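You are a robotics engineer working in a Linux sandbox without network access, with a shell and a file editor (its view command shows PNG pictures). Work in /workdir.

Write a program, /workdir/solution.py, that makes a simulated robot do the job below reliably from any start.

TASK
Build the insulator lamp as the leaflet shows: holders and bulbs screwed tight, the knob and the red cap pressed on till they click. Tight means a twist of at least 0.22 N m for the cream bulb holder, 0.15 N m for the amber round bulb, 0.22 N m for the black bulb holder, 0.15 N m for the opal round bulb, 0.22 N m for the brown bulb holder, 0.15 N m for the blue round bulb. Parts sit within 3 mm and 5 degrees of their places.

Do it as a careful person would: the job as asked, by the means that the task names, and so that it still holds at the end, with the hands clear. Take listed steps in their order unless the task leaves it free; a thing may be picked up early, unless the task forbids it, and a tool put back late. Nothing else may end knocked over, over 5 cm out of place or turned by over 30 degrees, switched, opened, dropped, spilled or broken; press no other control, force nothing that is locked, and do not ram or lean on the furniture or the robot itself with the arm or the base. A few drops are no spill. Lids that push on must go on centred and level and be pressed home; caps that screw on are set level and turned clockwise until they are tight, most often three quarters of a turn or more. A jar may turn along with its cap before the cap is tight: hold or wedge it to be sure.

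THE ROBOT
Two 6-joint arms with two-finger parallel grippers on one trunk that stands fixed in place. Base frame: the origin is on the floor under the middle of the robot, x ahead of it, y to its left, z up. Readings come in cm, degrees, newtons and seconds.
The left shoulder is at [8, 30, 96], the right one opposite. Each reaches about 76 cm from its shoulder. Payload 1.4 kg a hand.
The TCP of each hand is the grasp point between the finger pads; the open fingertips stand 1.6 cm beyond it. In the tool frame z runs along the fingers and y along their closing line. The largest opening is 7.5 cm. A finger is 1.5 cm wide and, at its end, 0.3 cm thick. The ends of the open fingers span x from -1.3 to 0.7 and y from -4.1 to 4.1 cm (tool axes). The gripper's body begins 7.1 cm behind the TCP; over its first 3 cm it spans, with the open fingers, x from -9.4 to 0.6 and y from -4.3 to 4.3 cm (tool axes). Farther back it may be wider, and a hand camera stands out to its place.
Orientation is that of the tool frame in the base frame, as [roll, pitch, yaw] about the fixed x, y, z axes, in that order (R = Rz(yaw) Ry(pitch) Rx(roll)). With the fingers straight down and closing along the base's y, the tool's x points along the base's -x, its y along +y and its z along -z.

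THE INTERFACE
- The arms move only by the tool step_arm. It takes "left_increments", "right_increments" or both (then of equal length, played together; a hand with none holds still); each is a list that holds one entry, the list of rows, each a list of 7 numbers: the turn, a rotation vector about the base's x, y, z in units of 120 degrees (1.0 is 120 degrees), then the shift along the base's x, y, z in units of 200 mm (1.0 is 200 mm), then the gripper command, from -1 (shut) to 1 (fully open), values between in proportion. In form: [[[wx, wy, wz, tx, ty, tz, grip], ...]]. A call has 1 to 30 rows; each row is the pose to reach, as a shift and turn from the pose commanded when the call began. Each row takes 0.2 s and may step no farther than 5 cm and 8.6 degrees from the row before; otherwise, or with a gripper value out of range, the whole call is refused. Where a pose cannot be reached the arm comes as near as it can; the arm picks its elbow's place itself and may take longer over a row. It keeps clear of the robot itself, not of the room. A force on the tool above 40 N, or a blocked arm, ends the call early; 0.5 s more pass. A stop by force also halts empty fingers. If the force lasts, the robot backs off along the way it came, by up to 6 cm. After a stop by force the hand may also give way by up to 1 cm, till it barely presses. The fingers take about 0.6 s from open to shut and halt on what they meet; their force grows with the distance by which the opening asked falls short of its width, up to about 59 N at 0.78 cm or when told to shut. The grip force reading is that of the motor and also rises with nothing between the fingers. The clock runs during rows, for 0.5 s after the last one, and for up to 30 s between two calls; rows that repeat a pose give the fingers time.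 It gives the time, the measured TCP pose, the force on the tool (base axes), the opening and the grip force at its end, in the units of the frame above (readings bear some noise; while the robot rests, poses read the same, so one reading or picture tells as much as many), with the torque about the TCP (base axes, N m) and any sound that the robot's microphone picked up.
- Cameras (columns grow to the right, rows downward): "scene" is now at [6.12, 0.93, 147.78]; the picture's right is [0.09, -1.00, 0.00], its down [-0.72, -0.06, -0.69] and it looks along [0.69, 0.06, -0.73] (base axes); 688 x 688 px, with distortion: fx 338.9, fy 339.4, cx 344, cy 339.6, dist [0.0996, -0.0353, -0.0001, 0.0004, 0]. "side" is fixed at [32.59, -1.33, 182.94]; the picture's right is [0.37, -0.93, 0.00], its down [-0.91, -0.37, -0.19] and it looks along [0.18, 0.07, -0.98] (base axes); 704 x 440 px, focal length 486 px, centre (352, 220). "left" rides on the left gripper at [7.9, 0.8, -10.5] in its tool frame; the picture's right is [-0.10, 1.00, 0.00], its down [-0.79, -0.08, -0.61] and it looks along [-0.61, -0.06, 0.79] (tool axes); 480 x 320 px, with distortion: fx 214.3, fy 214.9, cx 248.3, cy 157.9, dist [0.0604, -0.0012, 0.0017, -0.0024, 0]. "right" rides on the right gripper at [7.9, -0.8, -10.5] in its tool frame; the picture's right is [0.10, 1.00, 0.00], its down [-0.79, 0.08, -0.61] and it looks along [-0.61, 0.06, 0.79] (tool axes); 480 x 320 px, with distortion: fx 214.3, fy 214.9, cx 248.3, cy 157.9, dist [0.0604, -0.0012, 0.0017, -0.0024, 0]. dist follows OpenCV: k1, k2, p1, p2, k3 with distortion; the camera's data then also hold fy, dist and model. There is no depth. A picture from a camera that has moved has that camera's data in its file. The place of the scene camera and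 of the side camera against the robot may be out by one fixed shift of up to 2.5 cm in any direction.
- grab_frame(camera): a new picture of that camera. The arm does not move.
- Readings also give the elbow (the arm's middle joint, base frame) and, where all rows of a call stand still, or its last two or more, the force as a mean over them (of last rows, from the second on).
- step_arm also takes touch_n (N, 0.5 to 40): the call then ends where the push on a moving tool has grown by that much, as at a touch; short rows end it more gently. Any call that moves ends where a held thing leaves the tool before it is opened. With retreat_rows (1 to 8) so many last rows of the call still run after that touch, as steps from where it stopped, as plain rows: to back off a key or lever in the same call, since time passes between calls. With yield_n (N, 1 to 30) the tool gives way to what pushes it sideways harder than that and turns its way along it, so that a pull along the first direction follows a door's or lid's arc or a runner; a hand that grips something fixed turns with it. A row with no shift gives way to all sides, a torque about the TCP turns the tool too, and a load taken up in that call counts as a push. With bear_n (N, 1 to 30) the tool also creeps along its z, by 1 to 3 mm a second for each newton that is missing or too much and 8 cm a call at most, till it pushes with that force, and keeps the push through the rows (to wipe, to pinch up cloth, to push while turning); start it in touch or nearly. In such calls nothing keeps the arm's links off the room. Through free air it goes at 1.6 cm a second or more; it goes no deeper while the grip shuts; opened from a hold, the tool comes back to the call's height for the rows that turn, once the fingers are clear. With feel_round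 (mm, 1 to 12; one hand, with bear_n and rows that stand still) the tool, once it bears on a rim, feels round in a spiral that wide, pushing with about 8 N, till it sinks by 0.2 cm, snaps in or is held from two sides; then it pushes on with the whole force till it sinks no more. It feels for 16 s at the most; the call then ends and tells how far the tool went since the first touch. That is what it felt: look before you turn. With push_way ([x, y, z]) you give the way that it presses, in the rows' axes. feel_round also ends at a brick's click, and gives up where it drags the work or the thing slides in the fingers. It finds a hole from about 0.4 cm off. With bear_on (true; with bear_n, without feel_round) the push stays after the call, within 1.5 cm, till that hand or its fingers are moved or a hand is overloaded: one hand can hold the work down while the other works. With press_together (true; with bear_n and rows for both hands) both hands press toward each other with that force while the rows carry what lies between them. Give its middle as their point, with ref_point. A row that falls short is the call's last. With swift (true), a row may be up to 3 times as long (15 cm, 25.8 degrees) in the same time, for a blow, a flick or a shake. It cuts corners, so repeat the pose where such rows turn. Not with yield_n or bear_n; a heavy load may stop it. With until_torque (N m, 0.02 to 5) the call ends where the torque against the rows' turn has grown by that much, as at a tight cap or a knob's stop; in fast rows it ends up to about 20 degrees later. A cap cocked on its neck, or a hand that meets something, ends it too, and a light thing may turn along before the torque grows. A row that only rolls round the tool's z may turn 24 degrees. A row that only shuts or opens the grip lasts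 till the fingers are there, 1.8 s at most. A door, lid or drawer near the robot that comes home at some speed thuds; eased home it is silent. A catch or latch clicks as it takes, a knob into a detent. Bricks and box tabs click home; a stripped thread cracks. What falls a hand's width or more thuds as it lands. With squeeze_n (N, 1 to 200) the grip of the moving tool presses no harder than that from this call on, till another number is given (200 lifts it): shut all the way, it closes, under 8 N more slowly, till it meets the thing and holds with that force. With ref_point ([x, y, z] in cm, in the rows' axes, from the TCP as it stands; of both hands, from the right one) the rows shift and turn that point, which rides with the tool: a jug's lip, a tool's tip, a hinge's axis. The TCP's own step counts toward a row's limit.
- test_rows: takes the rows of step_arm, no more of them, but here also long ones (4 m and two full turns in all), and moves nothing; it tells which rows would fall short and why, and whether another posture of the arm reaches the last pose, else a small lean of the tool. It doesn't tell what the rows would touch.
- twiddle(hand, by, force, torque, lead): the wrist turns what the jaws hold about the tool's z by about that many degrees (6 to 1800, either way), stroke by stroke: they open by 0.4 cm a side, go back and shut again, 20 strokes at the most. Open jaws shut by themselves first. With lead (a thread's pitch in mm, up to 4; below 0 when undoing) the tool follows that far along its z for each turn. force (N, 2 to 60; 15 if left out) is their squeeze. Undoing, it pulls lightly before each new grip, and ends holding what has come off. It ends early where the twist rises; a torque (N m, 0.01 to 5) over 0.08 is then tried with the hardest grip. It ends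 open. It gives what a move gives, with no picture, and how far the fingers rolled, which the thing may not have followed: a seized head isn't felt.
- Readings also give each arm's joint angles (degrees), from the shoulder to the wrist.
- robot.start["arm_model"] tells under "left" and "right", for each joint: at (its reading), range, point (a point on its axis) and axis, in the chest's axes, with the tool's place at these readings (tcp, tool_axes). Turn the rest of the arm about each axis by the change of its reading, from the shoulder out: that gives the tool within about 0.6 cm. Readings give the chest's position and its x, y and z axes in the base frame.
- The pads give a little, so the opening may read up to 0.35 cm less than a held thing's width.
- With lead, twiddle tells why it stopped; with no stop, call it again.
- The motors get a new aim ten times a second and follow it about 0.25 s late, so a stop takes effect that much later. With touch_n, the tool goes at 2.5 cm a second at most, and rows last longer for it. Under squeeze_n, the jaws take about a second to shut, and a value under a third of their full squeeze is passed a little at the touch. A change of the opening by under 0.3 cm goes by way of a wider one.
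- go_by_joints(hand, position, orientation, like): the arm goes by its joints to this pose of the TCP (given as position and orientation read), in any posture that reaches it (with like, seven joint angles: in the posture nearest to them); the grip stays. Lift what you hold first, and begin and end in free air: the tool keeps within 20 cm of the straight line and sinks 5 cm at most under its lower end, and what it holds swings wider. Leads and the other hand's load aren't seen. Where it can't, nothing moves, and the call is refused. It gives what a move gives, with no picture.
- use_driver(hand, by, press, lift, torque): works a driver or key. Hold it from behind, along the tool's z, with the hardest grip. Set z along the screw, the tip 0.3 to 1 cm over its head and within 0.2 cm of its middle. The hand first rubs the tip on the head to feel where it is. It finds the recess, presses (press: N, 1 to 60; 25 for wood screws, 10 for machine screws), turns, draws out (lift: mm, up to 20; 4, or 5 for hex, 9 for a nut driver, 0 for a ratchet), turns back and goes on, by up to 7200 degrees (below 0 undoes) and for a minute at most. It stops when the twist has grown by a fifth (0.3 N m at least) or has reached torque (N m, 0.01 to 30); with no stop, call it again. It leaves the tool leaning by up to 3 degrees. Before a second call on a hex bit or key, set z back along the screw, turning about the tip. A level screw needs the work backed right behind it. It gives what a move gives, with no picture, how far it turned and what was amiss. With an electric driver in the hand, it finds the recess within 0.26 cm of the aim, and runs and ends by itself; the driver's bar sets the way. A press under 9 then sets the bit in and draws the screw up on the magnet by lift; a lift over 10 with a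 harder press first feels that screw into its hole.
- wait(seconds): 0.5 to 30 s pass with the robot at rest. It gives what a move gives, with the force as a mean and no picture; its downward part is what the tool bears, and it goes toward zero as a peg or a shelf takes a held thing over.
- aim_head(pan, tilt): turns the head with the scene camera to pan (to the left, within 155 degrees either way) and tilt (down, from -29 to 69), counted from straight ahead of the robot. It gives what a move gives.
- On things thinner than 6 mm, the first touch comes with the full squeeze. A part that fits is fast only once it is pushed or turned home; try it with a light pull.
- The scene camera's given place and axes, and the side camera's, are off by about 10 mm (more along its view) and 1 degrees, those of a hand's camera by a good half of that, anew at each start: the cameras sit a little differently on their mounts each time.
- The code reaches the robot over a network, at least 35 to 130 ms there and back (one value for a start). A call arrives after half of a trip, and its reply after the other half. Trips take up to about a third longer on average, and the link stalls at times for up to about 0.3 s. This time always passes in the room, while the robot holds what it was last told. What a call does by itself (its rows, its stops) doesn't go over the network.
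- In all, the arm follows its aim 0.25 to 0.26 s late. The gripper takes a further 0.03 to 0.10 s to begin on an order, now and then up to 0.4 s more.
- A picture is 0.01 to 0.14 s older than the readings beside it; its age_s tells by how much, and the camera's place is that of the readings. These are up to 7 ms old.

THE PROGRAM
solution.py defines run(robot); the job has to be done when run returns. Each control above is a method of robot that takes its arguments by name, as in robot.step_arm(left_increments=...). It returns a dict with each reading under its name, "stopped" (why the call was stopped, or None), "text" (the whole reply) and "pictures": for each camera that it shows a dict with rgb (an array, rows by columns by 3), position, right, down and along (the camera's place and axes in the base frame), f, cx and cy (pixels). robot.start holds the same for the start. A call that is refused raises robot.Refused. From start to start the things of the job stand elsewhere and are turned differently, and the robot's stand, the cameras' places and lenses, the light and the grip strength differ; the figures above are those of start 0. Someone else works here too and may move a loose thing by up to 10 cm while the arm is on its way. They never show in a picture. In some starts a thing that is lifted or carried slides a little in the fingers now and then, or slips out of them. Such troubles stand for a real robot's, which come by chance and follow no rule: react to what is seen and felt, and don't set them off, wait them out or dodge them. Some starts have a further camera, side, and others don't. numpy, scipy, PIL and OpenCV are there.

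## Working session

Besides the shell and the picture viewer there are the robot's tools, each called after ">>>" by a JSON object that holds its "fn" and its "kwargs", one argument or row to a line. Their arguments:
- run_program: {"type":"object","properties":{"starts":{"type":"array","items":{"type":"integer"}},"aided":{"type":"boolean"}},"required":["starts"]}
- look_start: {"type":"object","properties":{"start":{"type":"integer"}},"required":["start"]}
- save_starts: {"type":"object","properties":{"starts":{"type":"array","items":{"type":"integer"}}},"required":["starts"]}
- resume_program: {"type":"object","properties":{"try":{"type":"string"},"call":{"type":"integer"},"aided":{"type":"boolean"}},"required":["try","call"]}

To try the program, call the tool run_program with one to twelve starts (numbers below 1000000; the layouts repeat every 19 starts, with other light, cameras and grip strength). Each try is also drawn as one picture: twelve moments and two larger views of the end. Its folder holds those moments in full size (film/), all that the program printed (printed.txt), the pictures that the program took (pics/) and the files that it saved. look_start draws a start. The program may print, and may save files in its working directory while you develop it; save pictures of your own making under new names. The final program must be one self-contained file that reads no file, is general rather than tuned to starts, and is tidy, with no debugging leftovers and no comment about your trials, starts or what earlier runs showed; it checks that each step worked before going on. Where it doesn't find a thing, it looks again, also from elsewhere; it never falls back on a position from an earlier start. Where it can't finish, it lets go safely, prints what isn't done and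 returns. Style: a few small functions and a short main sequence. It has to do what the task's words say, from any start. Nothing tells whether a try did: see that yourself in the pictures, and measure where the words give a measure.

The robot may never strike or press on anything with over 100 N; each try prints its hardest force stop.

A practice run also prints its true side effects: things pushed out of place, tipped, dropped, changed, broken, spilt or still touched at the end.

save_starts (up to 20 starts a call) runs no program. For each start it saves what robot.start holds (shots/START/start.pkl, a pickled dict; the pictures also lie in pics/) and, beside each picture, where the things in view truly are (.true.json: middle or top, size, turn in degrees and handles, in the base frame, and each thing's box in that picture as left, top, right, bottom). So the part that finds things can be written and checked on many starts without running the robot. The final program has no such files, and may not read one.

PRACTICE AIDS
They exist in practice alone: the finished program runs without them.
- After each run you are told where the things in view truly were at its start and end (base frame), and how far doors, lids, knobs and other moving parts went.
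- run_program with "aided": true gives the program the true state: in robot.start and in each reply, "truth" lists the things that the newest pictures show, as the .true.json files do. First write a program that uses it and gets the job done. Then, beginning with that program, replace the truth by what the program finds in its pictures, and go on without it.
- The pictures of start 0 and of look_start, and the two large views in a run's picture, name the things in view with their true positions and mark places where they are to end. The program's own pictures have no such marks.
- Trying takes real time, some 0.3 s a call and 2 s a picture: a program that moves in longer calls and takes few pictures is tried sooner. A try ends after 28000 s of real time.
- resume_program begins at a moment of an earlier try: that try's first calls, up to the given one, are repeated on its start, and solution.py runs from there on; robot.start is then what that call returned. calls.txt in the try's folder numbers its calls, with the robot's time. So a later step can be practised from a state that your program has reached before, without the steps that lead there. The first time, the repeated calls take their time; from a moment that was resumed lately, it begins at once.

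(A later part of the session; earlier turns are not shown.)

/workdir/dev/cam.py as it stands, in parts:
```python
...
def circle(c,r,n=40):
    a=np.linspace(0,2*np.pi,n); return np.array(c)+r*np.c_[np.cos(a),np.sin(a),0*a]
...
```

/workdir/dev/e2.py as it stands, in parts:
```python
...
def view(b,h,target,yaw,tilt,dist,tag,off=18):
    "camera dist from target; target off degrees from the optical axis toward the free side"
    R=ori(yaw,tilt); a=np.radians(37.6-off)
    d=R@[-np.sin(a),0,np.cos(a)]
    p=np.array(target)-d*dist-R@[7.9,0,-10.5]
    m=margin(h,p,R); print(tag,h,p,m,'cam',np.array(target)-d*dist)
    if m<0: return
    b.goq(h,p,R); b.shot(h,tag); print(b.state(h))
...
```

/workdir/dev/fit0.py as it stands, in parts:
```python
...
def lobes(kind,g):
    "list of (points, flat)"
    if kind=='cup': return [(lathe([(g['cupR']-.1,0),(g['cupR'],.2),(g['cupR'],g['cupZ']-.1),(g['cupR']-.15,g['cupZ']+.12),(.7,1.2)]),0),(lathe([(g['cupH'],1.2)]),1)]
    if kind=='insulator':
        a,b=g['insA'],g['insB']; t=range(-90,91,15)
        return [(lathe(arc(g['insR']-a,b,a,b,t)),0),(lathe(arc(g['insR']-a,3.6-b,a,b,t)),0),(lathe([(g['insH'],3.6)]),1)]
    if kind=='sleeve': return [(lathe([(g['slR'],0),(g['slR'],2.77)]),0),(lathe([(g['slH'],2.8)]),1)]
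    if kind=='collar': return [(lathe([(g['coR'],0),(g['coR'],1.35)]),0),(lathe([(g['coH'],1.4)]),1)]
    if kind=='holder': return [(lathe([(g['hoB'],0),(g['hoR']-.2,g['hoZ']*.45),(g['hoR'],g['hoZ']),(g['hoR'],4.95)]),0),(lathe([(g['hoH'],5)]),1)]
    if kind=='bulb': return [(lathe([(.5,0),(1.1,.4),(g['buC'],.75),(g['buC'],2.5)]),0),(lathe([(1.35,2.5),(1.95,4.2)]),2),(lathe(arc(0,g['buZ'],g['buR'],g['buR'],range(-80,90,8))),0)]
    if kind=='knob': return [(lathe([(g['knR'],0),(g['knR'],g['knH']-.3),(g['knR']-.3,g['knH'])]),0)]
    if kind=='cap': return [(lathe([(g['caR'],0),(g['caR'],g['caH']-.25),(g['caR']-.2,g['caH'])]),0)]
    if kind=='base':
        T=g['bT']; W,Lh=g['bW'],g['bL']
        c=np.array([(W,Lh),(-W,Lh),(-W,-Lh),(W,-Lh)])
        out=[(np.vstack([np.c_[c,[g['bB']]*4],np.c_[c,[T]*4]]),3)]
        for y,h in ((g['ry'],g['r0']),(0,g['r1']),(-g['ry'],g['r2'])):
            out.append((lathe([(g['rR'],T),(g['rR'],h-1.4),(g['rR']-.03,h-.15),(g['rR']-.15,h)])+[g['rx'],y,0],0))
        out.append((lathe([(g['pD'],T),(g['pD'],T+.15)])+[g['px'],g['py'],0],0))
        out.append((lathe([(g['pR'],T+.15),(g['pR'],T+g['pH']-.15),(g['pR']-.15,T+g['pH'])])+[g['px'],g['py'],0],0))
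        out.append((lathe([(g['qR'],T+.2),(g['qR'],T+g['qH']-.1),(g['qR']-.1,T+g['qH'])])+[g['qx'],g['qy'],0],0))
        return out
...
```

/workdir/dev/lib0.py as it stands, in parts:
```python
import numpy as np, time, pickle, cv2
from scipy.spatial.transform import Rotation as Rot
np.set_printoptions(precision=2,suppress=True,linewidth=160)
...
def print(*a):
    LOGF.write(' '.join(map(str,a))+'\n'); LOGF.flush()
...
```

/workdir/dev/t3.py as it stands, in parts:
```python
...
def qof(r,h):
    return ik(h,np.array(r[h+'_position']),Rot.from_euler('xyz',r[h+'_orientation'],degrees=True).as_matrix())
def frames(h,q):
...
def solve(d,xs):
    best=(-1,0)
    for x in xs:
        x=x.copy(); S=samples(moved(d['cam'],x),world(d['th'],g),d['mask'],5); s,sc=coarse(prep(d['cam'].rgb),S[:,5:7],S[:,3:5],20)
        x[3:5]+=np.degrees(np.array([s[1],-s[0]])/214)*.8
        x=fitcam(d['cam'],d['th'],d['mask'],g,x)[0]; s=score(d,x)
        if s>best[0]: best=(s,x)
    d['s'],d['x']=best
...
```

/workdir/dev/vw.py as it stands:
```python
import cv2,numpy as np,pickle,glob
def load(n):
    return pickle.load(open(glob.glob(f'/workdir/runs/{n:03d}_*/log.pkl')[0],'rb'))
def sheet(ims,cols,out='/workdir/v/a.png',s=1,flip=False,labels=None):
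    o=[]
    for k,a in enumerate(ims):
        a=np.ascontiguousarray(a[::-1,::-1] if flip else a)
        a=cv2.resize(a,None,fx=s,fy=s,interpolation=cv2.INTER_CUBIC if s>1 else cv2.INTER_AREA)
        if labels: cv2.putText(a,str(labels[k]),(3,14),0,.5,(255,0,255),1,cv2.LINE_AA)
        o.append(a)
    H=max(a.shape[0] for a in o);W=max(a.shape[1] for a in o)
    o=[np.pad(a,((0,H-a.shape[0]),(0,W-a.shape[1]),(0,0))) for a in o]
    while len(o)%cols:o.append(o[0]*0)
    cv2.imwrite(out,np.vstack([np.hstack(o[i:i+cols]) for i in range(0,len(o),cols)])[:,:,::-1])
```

View /workdir/start0/pics/000_scene.png

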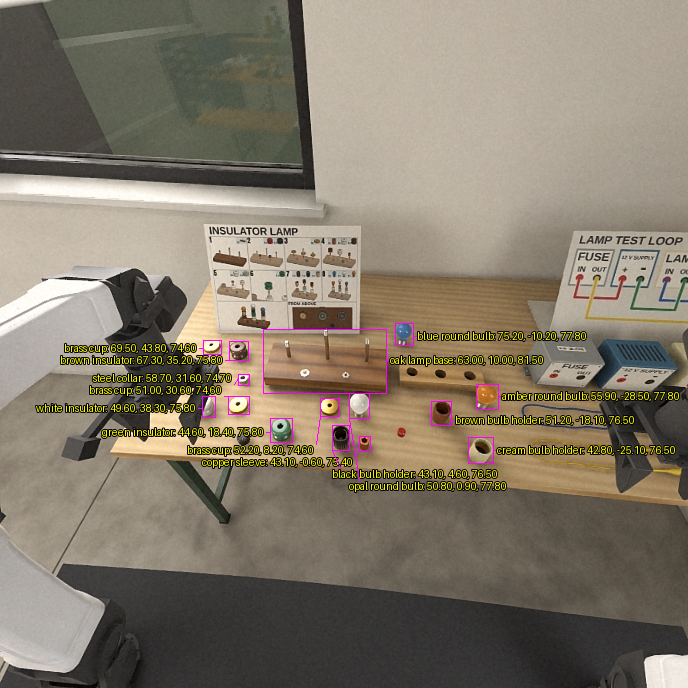

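```bash
mkdir -p /workdir/src && cd /workdir/src && cat > a_geom.py <<'EOF'
"""Build the insulator lamp. Lengths are in cm, angles in degrees, poses are 4 x 4 matrices."""
import cv2
import numpy as np
from numpy.linalg import inv, norm, solve
from scipy.spatial.transform import Rotation

X, Y, Z = np.eye(3)
TABLE = 74.0
DEG = np.pi / 180


# ---------------------------------------------------------------- poses

def pose(shift=(0, 0, 0), turn=(0, 0, 0)):
    """The pose with this position and rotation vector."""
    T = np.eye(4)
    T[:3, :3] = cv2.Rodrigues(np.asarray(turn, float) * DEG)[0]
    T[:3, 3] = shift
    return T


def rotvec(T):
    return Rotation.from_matrix(T[:3, :3]).as_rotvec(degrees=True)


def apply(T, points):
    return points @ T[:3, :3].T + T[:3, 3]


def unit(v):
    return v / (norm(v, axis=-1, keepdims=True) + 1e-12)


def adjoint(T):
    """Carries a small motion (shift, turn) from the frame T into the frame that T is given in."""
    A = np.zeros((6, 6))
    A[:3, :3] = A[3:, 3:] = T[:3, :3]
    A[:3, 3:] = np.cross(T[:3, 3], T[:3, :3].T).T * DEG
    return A


def aim(point, yaw, tilt):
    """The tool at a point with its closing line level, its fingers tilted from straight down toward yaw."""
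    return pose(point, Z * yaw) @ pose(turn=Y * (180 - tilt))


# ---------------------------------------------------------------- arm kinematics

SIDE = {"left": 1, "right": -1}
UPPER_ARM, FOREARM, WRIST = 26.4, 25.22, 7.4
LINKS = [((0, 0, 0), Z), ((2, 0, 0), Y), ((0, 0, UPPER_ARM), Y),
         ((0, 0, FOREARM), Y), ((0, 0, WRIST), X), ((0, 0, 0), Z)]
TOOL = np.array([4.4, 0, 16.63])
LOWEST = np.array([-100, -80, 6, -73, -87, -117])
HIGHEST = np.array([100, 116, 158, 101, 87, 117])


def shoulder(side):
    return np.array([6, 30 * SIDE[side], 96.0])


def chain(side, joints):
    """The frames of the six joints, then that of the tool."""
    frames = [pose(shoulder(side))]
    for (shift, axis), angle in zip(LINKS, joints):
        frames.append(frames[-1] @ pose(shift, axis * angle))
    return frames[1:] + [frames[-1] @ pose(TOOL)]


def joints_for(side, T):
    """Joint angles for tool poses. Beyond the arm's reach the elbow's angle is negative."""
    R = T[..., :3, :3]
    x, y, z = np.moveaxis(T[..., :3, 3] - R @ TOOL - shoulder(side), -1, 0)
    heading = np.arctan2(y, x)
    c, s = np.cos(heading)[..., None], np.sin(heading)[..., None]
    ahead, across = c * R[..., 0, :] + s * R[..., 1, :], c * R[..., 1, :] - s * R[..., 0, :]
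    pitch = np.arctan2(ahead[..., 2], R[..., 2, 2]) % (2 * np.pi)
    r, z = np.hypot(x, y) - 2 - WRIST * np.sin(pitch), z - WRIST * np.cos(pitch)
    cosine = (r * r + z * z - UPPER_ARM ** 2 - FOREARM ** 2) / (2 * UPPER_ARM * FOREARM)
    elbow = np.arccos(np.clip(cosine, -1, 1))
    upper = np.arctan2(r, z) - np.arctan2(FOREARM * np.sin(elbow), UPPER_ARM + FOREARM * np.cos(elbow))
    return np.stack([heading, upper, elbow - np.maximum(cosine - 1, 0), pitch - upper - elbow,
                     -np.arcsin(np.clip(across[..., 2], -1, 1)), np.arctan2(across[..., 0], across[..., 1])], -1) / DEG


# ---------------------------------------------------------------- shapes

class Round:
    """A turned solid. Its profile of (radius, height) runs from the foot over the outside to the top."""
    SPOKES = np.array([(np.cos(a), np.sin(a), 0) for a in np.arange(48) * np.pi / 24])

    def __init__(self, profile, at=(0, 0, 0)):
        corners = np.array(profile, float)
        self.profile = np.vstack([np.linspace(a, b, int(abs(b[1] - a[1]) / 0.3) + 1, endpoint=False)
                                  for a, b in zip(corners, corners[1:])] + [corners[-1]])
        self.normals = unit(np.diff(self.profile, axis=0))[:, ::-1] * [1, -1]
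        self.sharp = (self.normals[1:] * self.normals[:-1]).sum(1) < 0.5
        self.outside = corners[:corners[:, 1].argmax() + 1].T
        self.radius, self.height = corners.max(0)
        self.at = np.array(at, float)
        self.centre, self.extent = self.at + Z * self.height / 2, np.hypot(self.radius, self.height / 2)

    def distance(self, points):
        x, y, z = np.moveaxis(points - self.at, -1, 0)
        return np.maximum(np.hypot(x, y) - np.interp(z, *self.outside[::-1]), np.maximum(-z, z - self.height))

    def edges(self, eye):
        """Short pieces (middles, spans) of the outline and the creases that face the eye."""
        eye = eye - self.at
        (r, z), (nr, nz) = self.profile.T, self.normals.T
        level = nr * r[1:] + nz * (z[1:] - eye[2])
        facing = np.outer(nr, self.SPOKES @ eye) > level[:, None]
        k, j = np.nonzero((facing[1:] != facing[:-1]) | (self.sharp[:, None] & facing[1:]))
        rings = self.SPOKES[j] * r[k + 1, None]
        middles, spans = [rings + np.outer(z[k + 1], Z)], [np.cross(Z, rings) * np.pi / 24]
        cosine = level / (nr * np.hypot(*eye[:2]) + 1e-9)
        k = np.nonzero(abs(cosine) < 1)[0]
        for sign in (1, -1):
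            a = np.arctan2(eye[1], eye[0]) + sign * np.arccos(cosine[k])
            low, high = (np.c_[r[i] * np.cos(a), r[i] * np.sin(a), z[i]] for i in (k, k + 1))
            middles.append((low + high) / 2)
            spans.append(high - low)
        return np.vstack(middles) + self.at, np.vstack(spans)


class Block:
    """A convex solid, of which only the given lines show as edges."""

    def __init__(self, corners, lines):
        corners = np.array(corners, float)
        self.planes = ConvexHull(corners).equations
        self.centre = corners.mean(0)
        self.extent = norm(corners - self.centre, axis=1).max()
        cuts = [np.linspace(corners[a], corners[b], int(norm(corners[a] - corners[b]) / 0.4) + 2) for a, b in lines]
        self.pieces = np.vstack([(c[1:] + c[:-1]) / 2 for c in cuts]), np.vstack([np.diff(c, axis=0) for c in cuts])

    def distance(self, points):
        return (points @ self.planes[:, :3].T + self.planes[:, 3]).max(-1)

    def edges(self, eye):
        return self.pieces


def box(x, y, bottom, top):
    corners = [(a * x, b * y, z) for z in (top, bottom) for a, b in ((1, 1), (1, -1), (-1, -1), (-1, 1))]
    return Block(corners, [(i, (i + 1) % 4) for i in range(4)] + [(i, i + 4) for i in range(4)])


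def finger(sign):
    corners = np.array([(-4.18, 0, -4), (-0.75, 0, 1.25), (0.61, 0, 1.32), (0.61, 0.25, 1.32), (0.7, 0.7, -1.46),
                        (0.69, 1.58, -3.5), (0.69, 0, -3.5), (-0.75, 0.25, 1.25), (-4.18, 1.2, -4)])
    return Block(corners * [1, sign, 1], [(i, i + 1) for i in range(5)])


def arc(r, z, wide, high, start, end):
    return [(r + wide * np.cos(a), z + high * np.sin(a)) for a in np.arange(start, end + 1, 15) * DEG]


def bored(outside, bore):
    height = outside[-1][1]
    return Round([(bore, 0)] + outside + [(bore, height), (bore, height - 0.1)])


SHAPES = {
    "cup": bored([(2.3, 0), (2.3, 0.93), (0.8, 1.2)], 0.55),
    "insulator": bored(arc(1.68, 0.69, 0.52, 0.69, -90, 75) + [(1.6, 1.8)] + arc(1.68, 2.91, 0.52, 0.69, -75, 90), 0.55),
    "sleeve": bored([(1.1, 0), (1.1, 2.8)], 0.65),
    "collar": bored([(1.3, 0), (1.3, 1.4)], 0.64),
    "holder": Round([(0.5, 0), (1.22, 0), (1.9, 1.46), (1.9, 5), (1.55, 5), (1.55, 4.9)]),
    "bulb": Round([(0, 0), (0.5, 0), (1.1, 0.4), (1.3, 0.75), (1.3, 2.5)] + arc(0, 5.35, 2.25, 2.25, -30, 90)),
    "knob": Round([(0, 0), (1.3, 0), (1.3, 1.5), (1.0, 1.8), (0, 1.8)]),
    "cap": Round([(0, 0), (0.9, 0), (0.9, 1.25), (0.7, 1.5), (0, 1.5)]),
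}
BASE_TOP = 4.15
PEGS = {name: Round([(r, 0), (r, h - 0.15), (r - 0.15, h), (0, h)], (x, y, BASE_TOP)) for name, (x, y, r, h) in {
    "short rod": (1.45, 10.2, 0.48, 5.85), "long rod": (1.45, 0, 0.48, 10.75), "third rod": (1.45, -10.2, 0.48, 8.57),
    "switch": (-3.47, 4.9, 0.49, 0.96), "dimmer": (-3.47, -4.9, 0.29, 0.9)}.items()}
SLAB = box(5.95, 15.45, 0.9, BASE_TOP)
EOF
sed -i 's/^from scipy.spatial.transform import Rotation/from scipy.spatial import ConvexHull\nfrom scipy.spatial.transform import Rotation/' a_geom.py
cat > b_world.py <<'EOF'


# ---------------------------------------------------------------- where everything is

class Belief:
    """A Kalman filter over the small errors of all frames: arms, cameras, the base and the parts."""

    def __init__(self):
        self.cov = np.zeros((0, 0))
        self.frames = []

    def add(self, frame, sigma):
        n = len(self.cov)
        self.cov = np.pad(self.cov, (0, len(sigma)))
        self.frames.append(frame)
        slots = np.arange(n, n + len(sigma))
        self.loosen(slots, sigma)
        return slots

    def loosen(self, slots, sigma):
        self.cov[slots, slots] += np.square(sigma)

    def tie(self, slots, rows, sigma):
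        """These errors become the given combinations of the present ones, plus noise."""
        self.cov[slots] = rows @ self.cov
        self.cov[:, slots] = self.cov @ rows.T
        self.loosen(slots, sigma)

    def update(self, H, information, pull):
        gain = self.cov @ H.T @ inv(np.eye(len(H)) + information @ H @ self.cov @ H.T)
        step = gain @ pull
        self.cov -= gain @ information @ (H @ self.cov)
        self.cov = (self.cov + self.cov.T) / 2
        for frame in self.frames:
            frame.correct(step[frame.slots])


class Frame:
    """Something with an uncertain pose on its parent, or in the room if it has none."""

    def __init__(self, belief, origin, sigma, parent=None, solids=()):
        self.belief, self.origin, self.parent, self.solids = belief, origin, parent, solids
        self.slots = belief.add(self, sigma)

    def pose(self):
        return self.parent.pose() @ self.origin if self.parent else self.origin

    def jacobian(self):
        J = self.parent.jacobian() if self.parent else np.zeros((6, len(self.belief.cov)))
        J[:, self.slots] += adjoint(self.pose())
        return J

    def against(self, other):
        """How the errors move this frame against another one, in its own axes."""
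        return adjoint(inv(self.pose())) @ (self.jacobian() - (other.jacobian() if other else 0))

    def correct(self, step):
        self.origin = self.origin @ pose(step[:3], step[3:])

    def attach(self, parent, origin, keep, sigma):
        """Moves to a new parent; of its errors, those marked in keep go along."""
        rows = adjoint(inv(origin) @ (inv(parent.pose()) if parent else np.eye(4)) @ self.pose()) @ self.against(parent)
        self.belief.tie(self.slots, rows * np.array(keep)[:, None], sigma)
        self.parent, self.origin = parent, origin


class Wrist:
    """The true tool frame of an arm: its read joints plus their offsets, sag and play, and a shift."""
    PLAY = np.array([0.08, 0.08, 0.08, 0.15, 0.15, 0.15])

    def __init__(self, belief, side, read):
        self.belief, self.side = belief, side
        self.errors = np.r_[np.zeros(6), 0, 0.014, 0.017, 0.028, 0.028, 0.028, np.zeros(9)]
        sigma = np.r_[0.7, 0.7, 0.7, 3, 3, 3, 0, 0.006, 0.008, 0.015, 0.015, 0.015, self.PLAY, 0, 0, 0]
        self.slots = belief.add(self, sigma)
        self.joints = joints_for(side, read)
        self.correct(0)
        home = aim(shoulder(side) + [24, 0, 1], 0, 0)
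        self.read(home)
        self.errors[18:] = home[:3, 3] - self.pose()[:3, 3]
        belief.tie(self.slots[18:], -(adjoint(pose(-home[:3, 3])) @ self.jacobian())[:3], [0.4] * 3)
        self.read(read)

    def levers(self, joints):
        """The lever of the hand's weight about each joint."""
        frames = chain(self.side, joints)
        weight = apply(frames[5], 8 * Z + X)
        return np.array([np.cross(F[:3, :3] @ axis, F[:3, 3] - weight)[2] for F, (_, axis) in zip(frames, LINKS)])

    def read(self, read):
        """Takes a new reading; the play of each joint that has moved is known less well."""
        joints = joints_for(self.side, read)
        travel, self.joints = abs(joints - self.joints), joints
        kept = np.exp(-travel / 2)
        play = self.slots[12:18]
        self.errors[12:18] *= kept
        self.belief.tie(play, np.eye(len(self.belief.cov))[play] * kept[:, None], self.PLAY * np.sqrt(1 - kept ** 2))
        self.belief.loosen(self.slots[:6], 0.004 * np.sqrt(travel))
        self.correct(0)

    def correct(self, step):
        self.errors += step
        if np.isscalar(step):
            self.lever = self.levers(self.joints)
        true = self.joints + self.errors[:6] + self.errors[6:12] * self.lever + self.errors[12:18]
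        self.frames = pose(self.errors[18:]) @ np.array(chain(self.side, true))

    def pose(self):
        return self.frames[-1]

    def jacobian(self):
        axes = np.array([F[:3, :3] @ axis for F, (_, axis) in zip(self.frames, LINKS)])
        turns = np.c_[np.cross(self.frames[:6, :3, 3], axes) * DEG, axes].T
        J = np.zeros((6, len(self.belief.cov)))
        J[:, self.slots] = np.c_[turns, turns * self.lever, turns, np.eye(6, 3)]
        return J

    def joints_for(self, T):
        """What the joints read when the tool truly is at T."""
        joints = joints_for(self.side, pose(-self.errors[18:]) @ T) - self.errors[:6] - self.errors[12:18]
        return joints - self.errors[6:12] * self.levers(joints)


# ---------------------------------------------------------------- pictures

def camera_pose(picture):
    axes = np.transpose([picture["right"], picture["down"], picture["along"]])
    return pose(picture["position"], Rotation.from_matrix(axes).as_rotvec(degrees=True))


class View:
    """A picture, the frame of the camera that took it and the things that may show in it."""

    def __init__(self, picture, camera, things, last_row=None):
        self.camera, self.things = camera, things
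        self.focal = np.array([picture["f"], picture.get("fy", picture["f"])])
        self.middle = np.array([picture["cx"], picture["cy"]])
        self.dist = picture.get("dist", np.zeros(5))
        self.rgb = cv2.GaussianBlur(picture["rgb"].astype(np.float32), (0, 0), 0.6)
        self.size = np.array([self.rgb.shape[1], last_row or self.rgb.shape[0]])
        self.shade = cv2.GaussianBlur(self.rgb.mean(2), (0, 0), 2) + 30
        grey = self.rgb.mean(2, keepdims=True)
        self.vivid = grey + 2.5 * (self.rgb - grey)
        gx, gy = (cv2.Sobel(self.vivid, -1, *d) / (8 * self.shade[..., None]) for d in ((1, 0), (0, 1)))
        xx, yy, xy = (cv2.GaussianBlur((a * b).sum(2), (0, 0), 0.8) for a, b in ((gx, gx), (gy, gy), (gx, gy)))
        self.slopes = np.dstack([xx - yy, 2 * xy, xx + yy]) / (xx + yy + 0.05 ** 2)[..., None]

    def project(self, points):
        """The pixels of points given in the camera's frame."""
        xy = points[..., :2] / np.maximum(points[..., 2:], 0.5)
        r2 = np.minimum((xy * xy).sum(-1, keepdims=True), 2.5)
        k1, k2, p1, p2 = self.dist[:4]
        gain = 1 + k1 * r2 + k2 * r2 * r2 + 2 * (xy @ [p2, p1])[..., None]
        return (xy * gain + r2 * [p2, p1]) * self.focal + self.middle

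    def within(self, points, border=4):
        pixels = self.project(points)
        return (points[..., 2] > 3) & (pixels > border).all(-1) & (pixels < self.size - border - 1).all(-1)

    def hidden(self, points, own, T):
        """Which of these points of the room are hidden; they belong to the thing own, which stands at T."""
        eye = self.camera.pose()[:3, 3]
        ways, lengths = unit(eye - points), norm(eye - points, axis=1)
        hidden = np.zeros(len(points), bool)
        for thing in self.things:
            back, margin = (inv(T), -0.03) if thing is own else (inv(thing.pose()), 0.1)
            starts, rays = apply(back, points), ways @ back[:3, :3].T
            for solid in thing.solids:
                along = ((solid.centre - starts) * rays).sum(1)
                near = (norm(starts + rays * along[:, None] - solid.centre, axis=1) < solid.extent) & ~hidden
                if near.any():
                    steps = along[near, None] + np.arange(-solid.extent, solid.extent, 0.3)
                    inside = solid.distance(starts[near, None] + rays[near, None] * steps[..., None]) < margin
                    hidden[near] = (inside & (steps > 0.25) & (steps < lengths[near, None])).any(1)
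        return hidden

    def outline(self, thing, T):
        """The visible edge pieces of a thing that stands at T, in its own frame, and their share of all."""
        seen_from = inv(self.camera.pose()) @ T
        pieces = [solid.edges(inv(seen_from)[:3, 3]) for solid in thing.solids]
        middles, spans = (np.vstack(each) for each in zip(*pieces))
        shown = self.within(apply(seen_from, middles))
        shown[shown] = ~self.hidden(apply(T, middles[shown]), thing, T)
        return middles[shown], spans[shown], shown.mean()

    def trace(self, seen_from, middles, spans):
        """Pixels, normals and lengths of edge pieces."""
        pixels = self.project(apply(seen_from, middles))
        tangents = self.project(apply(seen_from, middles + spans)) - pixels
        return pixels, unit(tangents)[:, ::-1] * [1, -1], norm(tangents, axis=1)

    def motion(self, seen_from, points):
        """How the pixels of a thing's points move with a small motion of the thing."""
        moves = [np.tile(axis, (len(points), 1)) for axis in (X, Y, Z)] + [np.cross(axis, points) * DEG for axis in (X, Y, Z)]
        pixels = self.project(apply(seen_from, points))
        return np.moveaxis(self.project(apply(seen_from, points + np.array(moves) * 0.01)) - pixels, 0, -1) * 100

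    def best_shift(self, pixels, normals, lengths, cov):
        """The shift in the picture, plausible under cov, that lays an outline best on the edges."""
        reach = int(min(3.5 * np.sqrt(np.linalg.eigvalsh(cov)[1]) + 1, 45))
        slopes = cv2.copyMakeBorder(self.slopes, *[reach] * 4, cv2.BORDER_CONSTANT)
        a, b = normals.T
        wanted = (np.c_[a * a - b * b, 2 * a * b, np.full(len(a), 0.2)] * (lengths / lengths.sum())[:, None]).astype(np.float32)
        score = sum(slopes[v:v + 2 * reach + 1, u:u + 2 * reach + 1] @ w for (u, v), w in zip(np.rint(pixels).astype(int), wanted))
        shifts = np.dstack(np.meshgrid(*[np.arange(-reach, reach + 1)] * 2))
        score = score - 0.015 * (shifts @ inv(cov) * shifts).sum(2)
        return shifts.reshape(-1, 2)[score.argmax()]

    def edge_offsets(self, pixels, normals, reach):
        """How far along its normal each piece's edge lies, and how clear that edge is."""
        steps = np.arange(-reach - 1.5, reach + 1.6, 0.5)
        spots = (pixels[:, None, None] + normals[:, None, None] * steps[:, None, None]
                 + (normals[:, ::-1] * [1, -1])[:, None, None] * np.array([-1, 0, 1])[:, None]).astype(np.float32)
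        strip = cv2.remap(self.vivid, spots.reshape(len(pixels), -1, 2), None, cv2.INTER_CUBIC, borderMode=cv2.BORDER_REPLICATE)
        strip = strip.reshape(len(pixels), -1, 3, 3).mean(2)
        u, v = np.clip(pixels, 0, self.size - 1).astype(int).T
        rise = norm(strip[:, 4:] - strip[:, :-4], axis=2) / self.shade[v, u, None]
        before, here, after = rise[:, :-2], rise[:, 1:-1], rise[:, 2:]
        merit = ((here >= before) & (here > after)) * here / (here + 0.25) * np.exp(-1.4 * (steps[3:-3] / reach) ** 2)
        at = np.arange(len(pixels)), merit.argmax(1)
        fine = 0.25 * (before[at] - after[at]) / np.minimum(before[at] - 2 * here[at] + after[at], -1e-6)
        return steps[3:-3][at[1]] + np.clip(fine, -0.5, 0.5), (merit[at] > 0) * np.clip((here[at] - 0.06) / 0.18, 0, 1)

    def fit(self, thing, T, cov):
        """Fits a thing, expected at T with this covariance, to the edges of the picture."""
        middles, spans, share = self.outline(thing, T)
        if share < 0.12 or len(middles) < 12:
            return None
        seen_from = inv(self.camera.pose()) @ T
        G = self.motion(seen_from, middles.mean(0)[None])[0]
        spread = G @ cov @ G.T + np.eye(2)
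        move = cov @ G.T @ solve(spread, self.best_shift(*self.trace(seen_from, middles, spans), spread))
        for reach in (4, 3, 2, 2):
            moved = seen_from @ pose(move[:3], move[3:])
            pixels, normals, lengths = self.trace(moved, middles, spans)
            offsets, clear = self.edge_offsets(pixels, normals, reach)
            rows = np.einsum("ni,nij->nj", normals, self.motion(moved, middles))
            misses = offsets + rows @ move
            for _ in range(3):
                weights = clear * lengths / max(4, lengths.sum() / 40) / (0.3 + (4 / reach * (misses - rows @ move)) ** 2 / 4)
                information, pull = (rows.T * weights) @ rows, (rows.T * weights) @ misses
                move = cov @ solve(np.eye(6) + information @ cov, pull)
        quality = np.average(clear * np.exp(-(misses - rows @ move) ** 2), weights=lengths)
        return Fit(move, information, pull, quality, share)

    def track(self, thing, least=0.4):
        """Corrects the belief by one thing in the picture; tells whether the thing was where it was expected."""
        H = thing.against(self.camera)
        fit = self.fit(thing, thing.pose(), H @ thing.belief.cov @ H.T)
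        if fit and fit.quality > least:
            damping = inv(np.eye(6) + fit.information * np.square([0.02, 0.02, 0.02, 0.1, 0.1, 0.1]))
            thing.belief.update(H, damping @ fit.information, damping @ fit.pull)
        return fit
EOF
sed -i 's/^import cv2$/from collections import namedtuple\n\nimport cv2/' a_geom.py
sed -i 's/^def camera_pose(picture):/Fit = namedtuple("Fit", "move information pull quality share")\n\n\ndef camera_pose(picture):/' b_world.py
cd /workdir/dev && cat > core.py <<'EOF'
import os; os.environ['OMP_NUM_THREADS']='1'; os.environ['OPENBLAS_NUM_THREADS']='1'
import glob,pickle,time,sys
for f in sorted(glob.glob('/workdir/src/[a-y]_*.py')): exec(compile(open(f).read(),f,'exec'))
cv2.setNumThreads(1)
np.set_printoptions(precision=2,suppress=True,linewidth=170)
from vw import sheet
def overlay(view,things,s=2,col=(255,0,255),rgb=None):
    im=cv2.resize(np.clip(view.rgb,0,255).astype(np.uint8) if rgb is None else rgb,None,fx=s,fy=s,interpolation=cv2.INTER_CUBIC)
    for t in things:
        if not t.solids: continue
        m,sp,sh=view.outline(t,t.pose())
        if len(m)==0: continue
        for u,v in (view.project(apply(inv(view.camera.pose())@t.pose(),m))+.5)*s-.5:
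            cv2.circle(im,(int(round(u)),int(round(v))),0 if s<3 else 1,col,-1)
    return im
EOF
cat > u1.py <<'EOF'
from core import *
st=int(sys.argv[1]); rng=np.random.default_rng(1)
L=pickle.load(open(f'../runs/005_start{st}/log.pkl','rb')); S=L[0]['r']
def readpose(r,h): return pose(r[h+'_position'],Rotation.from_euler('xyz',r[h+'_orientation'],degrees=True).as_rotvec(degrees=True))
B=Belief(); tr={}
for l in L:
    for t in l.get('truth') or []: tr.setdefault((t['name'],round(t['centre'][0]),round(t['centre'][1])),t)
parts=[]; common=rng.normal(size=2)*0
for t in tr.values():
    k=t['name'].split()[-1]
    if k=='base': b=Frame(B,pose([*(t['centre'][:2]+rng.normal(size=2)*.3),74],Z*(t['yaw']+90)),[.4,.4,0,0,0,1],solids=[SLAB,*PEGS.values()]); base=b
    else: b=Frame(B,pose([*(t['centre'][:2]+rng.normal(size=2)*.3),74]),[.4,.4,0,0,0,0],solids=[SHAPES[k]]); parts.append(b)
    b.t=t
print(len(parts))
W={};C={};M={};F={}
for h in SIDE:
    W[h]=Wrist(B,h,readpose(S,h)); M[h]=inv(readpose(S,h))@camera_pose(S['pictures'][h]); print(M[h][:3].ravel())
    C[h]=Frame(B,M[h],[.5]*3+[.5]*3,W[h]); F[h]=[Frame(B,pose(),[0]*6,W[h],[finger(s)]) for s in (1,-1)]
ims=[]
for h in SIDE:
  Q=[l for l in L if l['kind']=='pic' and l['cam']==h and l['tag'][:3]=='cal']
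  for n,l in enumerate(Q[::3]):
    t0=time.time(); W[h].read(camera_pose(l['pic'])@inv(M[h]))
    for f,s in zip(F[h],(1,-1)): f.origin=pose(Y*s*l['r'][h+'_width']/2)
    v=View(l['pic'],C[h],parts+[base]+F[h],250)
    T0=W[h].pose().copy()
    c=apply(inv(C[h].pose()),np.array([p.pose()[:3,3] for p in parts])); order=np.argsort(norm(v.project(c)-[248,100],axis=1))
    fits=[v.track(b) for b in F[h]+[parts[i] for i in order]+[base]]
    d=inv(T0)@W[h].pose()
    print(h,n,'%.2fs'%(time.time()-t0),d[:3,3],rotvec(d),' '.join('%.2f'%f.quality for f in fits if f))
    if n in (0,1,8): ims.append(overlay(v,v.things))
  print(W[h].errors, (inv(M[h])@C[h].origin)[:3,3], C[h].origin[:3,3]-M[h][:3,3])
print(np.array([p.pose()[:2,3]-p.t['centre'][:2] for p in parts+[base]]).T, rotvec(base.pose()),base.t['yaw'])
sheet(ims[:4],2)
EOF
python u1.py 2
```

```text
15
[ -0.1   -0.79  -0.61   7.88   1.    -0.08  -0.06   0.84  -0.    -0.61   0.79 -10.54]
[  0.1   -0.79  -0.61   7.93   1.     0.08   0.06  -0.77   0.    -0.61   0.79 -10.5 ]
left 0 0.15s [-0.26 -0.93 -0.3 ] [ 0.26 -2.83  1.46] 0.97 0.95 0.86 0.66 0.58 0.79 0.75 0.83 0.90 0.86
left 1 0.31s [ 0.05  0.02 -0.2 ] [0.29 0.04 0.36] 0.91 0.96 0.73 0.88 0.81 0.72 0.87 0.86 0.69 0.70 0.65 0.75 0.81 0.82
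left 2 0.12s [0.02 0.12 0.04] [-0.23  0.02 -0.04] 0.97 0.93 0.84 0.63 0.83 0.58 0.71 0.79 0.80 0.90
left 3 0.13s [-0.05  0.08 -0.04] [-0.12 -0.17 -0.  ] 0.94 0.95 0.85 0.85 0.62 0.65 0.84 0.61 0.76
left 4 0.18s [-0.16  0.15 -0.03] [-0.2  -0.24  0.01] 0.96 0.92 0.87 0.78 0.76 0.84 0.76 0.87 0.71 0.45 0.77 0.41 0.65 0.68
left 5 0.12s [0.02 0.07 0.02] [-0.08  0.01  0.03] 0.93 0.96 0.86 0.67 0.82 0.61 0.80 0.66 0.75
left 6 0.14s [0.   0.03 0.01] [ 0.11  0.03 -0.28] 0.93 0.89 0.66 0.82 0.57 0.85 0.57 0.03 0.48 0.66
left 7 0.14s [ 0.01 -0.    0.05] [ 0.05 -0.03  0.07] 0.93 0.96 0.81 0.82 0.69 0.81 0.59 0.78 0.57 0.65 0.70
left 8 0.17s [-0.01 -0.05 -0.04] [ 0.08 -0.04 -0.07] 0.97 0.92 0.78 0.75 0.81 0.68 0.74 0.81 0.62 0.72 0.78 0.63
left 9 0.18s [ 0.03  0.06 -0.05] [-0.21  0.08 -0.22] 0.94 0.94 0.77 0.88 0.83 0.84 0.90 0.76 0.79 0.95 0.19 0.77 0.74
left 10 0.26s [-0.11  0.05 -0.  ] [-0.19 -0.09  0.08] 0.95 0.89 0.83 0.89 0.81 0.78 0.71 0.83 0.72 0.59 0.66 0.91 0.76
left 11 0.30s [-0.03  0.02  0.1 ] [ 0.18 -0.03  0.02] 0.93 0.96 0.77 0.77 0.91 0.85 0.66 0.83 0.82 0.66 0.78 0.75 0.64 0.63
left 12 0.17s [0.13 0.07 0.04] [-0.03  0.22  0.11] 0.97 0.89 0.82 0.83 0.65 0.72 0.75 0.70 0.66 0.74
left 13 0.21s [ 0.03  0.09 -0.03] [-0.26  0.09  0.02] 0.96 0.96 0.83 0.68 0.90 0.69 0.64 0.75 0.66 0.86
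left 14 0.24s [-0.01 -0.04 -0.01] [0.01 0.01 0.13] 0.94 0.94 0.71 0.87 0.82 0.88 0.81 0.83 0.77 0.72 0.67 0.85 0.75 0.60 0.80
left 15 0.14s [-0.01  0.02  0.03] [-0.04  0.02 -0.03] 0.88 0.92 0.73 0.83 0.96 0.70 0.82 0.03 0.71 0.47 0.78
left 16 0.12s [-0.02  0.06  0.02] [-0.17 -0.01 -0.14] 0.96 0.97 0.67 0.77 0.70 0.55 0.77 0.71 0.78 0.83
left 17 0.12s [-0.03  0.08 -0.05] [-0.22 -0.05 -0.13] 0.97 0.94 0.83 0.84 0.64 0.79 0.58 0.76 0.82
[ 0.51 -0.05 -0.7  -2.17  0.13  2.35  0.    0.02  0.01  0.02  0.03  0.03  0.01 -0.02 -0.05 -0.07 -0.14 -0.13 -1.24 -0.2   0.39] [-0.43  0.06  0.42] [-0.26 -0.46  0.29]
right 0 0.16s [ 0.85  0.32 -0.96] [ 1.12 -2.35  0.07] 0.97 0.78 0.49 0.28 0.30 0.24 0.49 0.69 0.74 0.76 0.02 0.25 0.17
right 1 0.14s [-0.08  0.66  0.27] [-2.39  0.84  1.03] 0.87 0.96 0.85 0.25 0.39 0.29 0.19 0.25 0.31 0.20 0.64
right 2 0.16s [-0.18 -0.25 -0.16] [ 0.02  0.52 -0.78] 0.92 0.89 0.76 0.65 0.64 0.76 0.64 0.55 0.60 0.48 0.72 0.67 0.73
right 3 0.18s [0.22 0.02 0.09] [-0.1   0.57  0.42] 0.90 0.94 0.65 0.81 0.64 0.70 0.53 0.49 0.37 0.77 0.72 0.63
right 4 0.11s [-0.31  0.61  0.09] [-0.74 -0.18 -0.05] 0.95 0.96 0.72 0.16 0.44 0.26 0.82
right 5 0.17s [ 0.09 -0.01  0.1 ] [0.12 0.33 0.1 ] 0.92 0.96 0.72 0.76 0.73 0.45 0.77 0.68 0.63 0.45 0.57
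right 6 0.28s [-0.05 -0.25  0.03] [0.01 0.19 0.37] 0.92 0.88 0.74 0.63 0.79 0.42 0.72 0.54 0.63 0.73 0.62 0.62 0.59
right 7 0.25s [ 0.04 -0.09  0.02] [-0.    0.13  0.01] 0.88 0.96 0.78 0.81 0.61 0.67 0.58 0.69 0.49 0.50 0.53 0.64 0.62
right 8 0.18s [ 0.15 -0.11  0.07] [0.15 0.29 0.03] 0.92 0.96 0.77 0.70 0.62 0.64 0.70 0.78 0.64 0.75 0.67
right 9 0.18s [-0.05  0.03 -0.11] [-0.26  0.02  0.01] 0.93 0.95 0.77 0.57 0.71 0.77 0.75 0.59 0.77 0.40 0.78 0.62
right 10 0.15s [-0.08  0.08  0.03] [-0.17  0.02 -0.09] 0.91 0.93 0.81 0.69 0.59 0.33 0.57 0.64 0.68
right 11 0.19s [-0.11 -0.02 -0.09] [-0.04 -0.21  0.08] 0.90 0.96 0.74 0.65 0.63 0.96 0.84 0.66 0.76 0.68 0.89 0.14 0.62
right 12 0.22s [ 0.1  -0.01 -0.12] [-0.1   0.15  0.15] 0.90 0.93 0.78 0.46 0.83 0.84 0.80 0.68 0.53 0.57 0.74 0.66 0.73 0.67
right 13 0.18s [ 0.12 -0.02 -0.02] [ 0.08  0.22 -0.07] 0.95 0.96 0.64 0.62 0.52 0.62 0.53 0.76 0.78 0.67
right 14 0.16s [0.07 0.08 0.05] [-0.1   0.15 -0.1 ] 0.82 0.96 0.76 0.56 0.78 0.65 0.71 0.66 0.54 0.64 0.59
right 15 0.23s [-0.01  0.08 -0.01] [-0.23  0.02  0.01] 0.92 0.89 0.80 0.63 0.57 0.83 0.76 0.66 0.62 0.62 0.83 0.71 0.77 0.69 0.66
right 16 0.19s [ 0.02 -0.14 -0.08] [ 0.2  -0.04  0.21] 0.94 0.82 0.84 0.55 0.85 0.63 0.81 0.66 0.35 0.34 0.70
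right 17 0.17s [ 0.09 -0.01  0.07] [ 0.05  0.22 -0.16] 0.72 0.95 0.71 0.82 0.69 0.59 0.73 0.63 0.87 0.50
[-0.21 -0.59 -0.04  0.2  -0.18  1.1   0.    0.02  0.02  0.02  0.03  0.03  0.02  0.09  0.01  0.    0.17 -0.14  0.24 -0.33  0.09] [0.21 0.04 0.45] [-0.28  0.23  0.33]
[[ 0.13 -0.12 -0.04 -0.02 -0.09 -0.14 -0.02 -0.08 -0.04  0.01 -0.02 -0.09  0.05  0.06  0.32  0.06]
 [ 0.27  0.4   0.04  0.42 -0.12  0.14 -0.04  0.07  0.28 -0.21 -0.48 -0.16 -0.19 -0.25 -0.15  0.06]] [ 0.    0.   -4.32] -94.0
```

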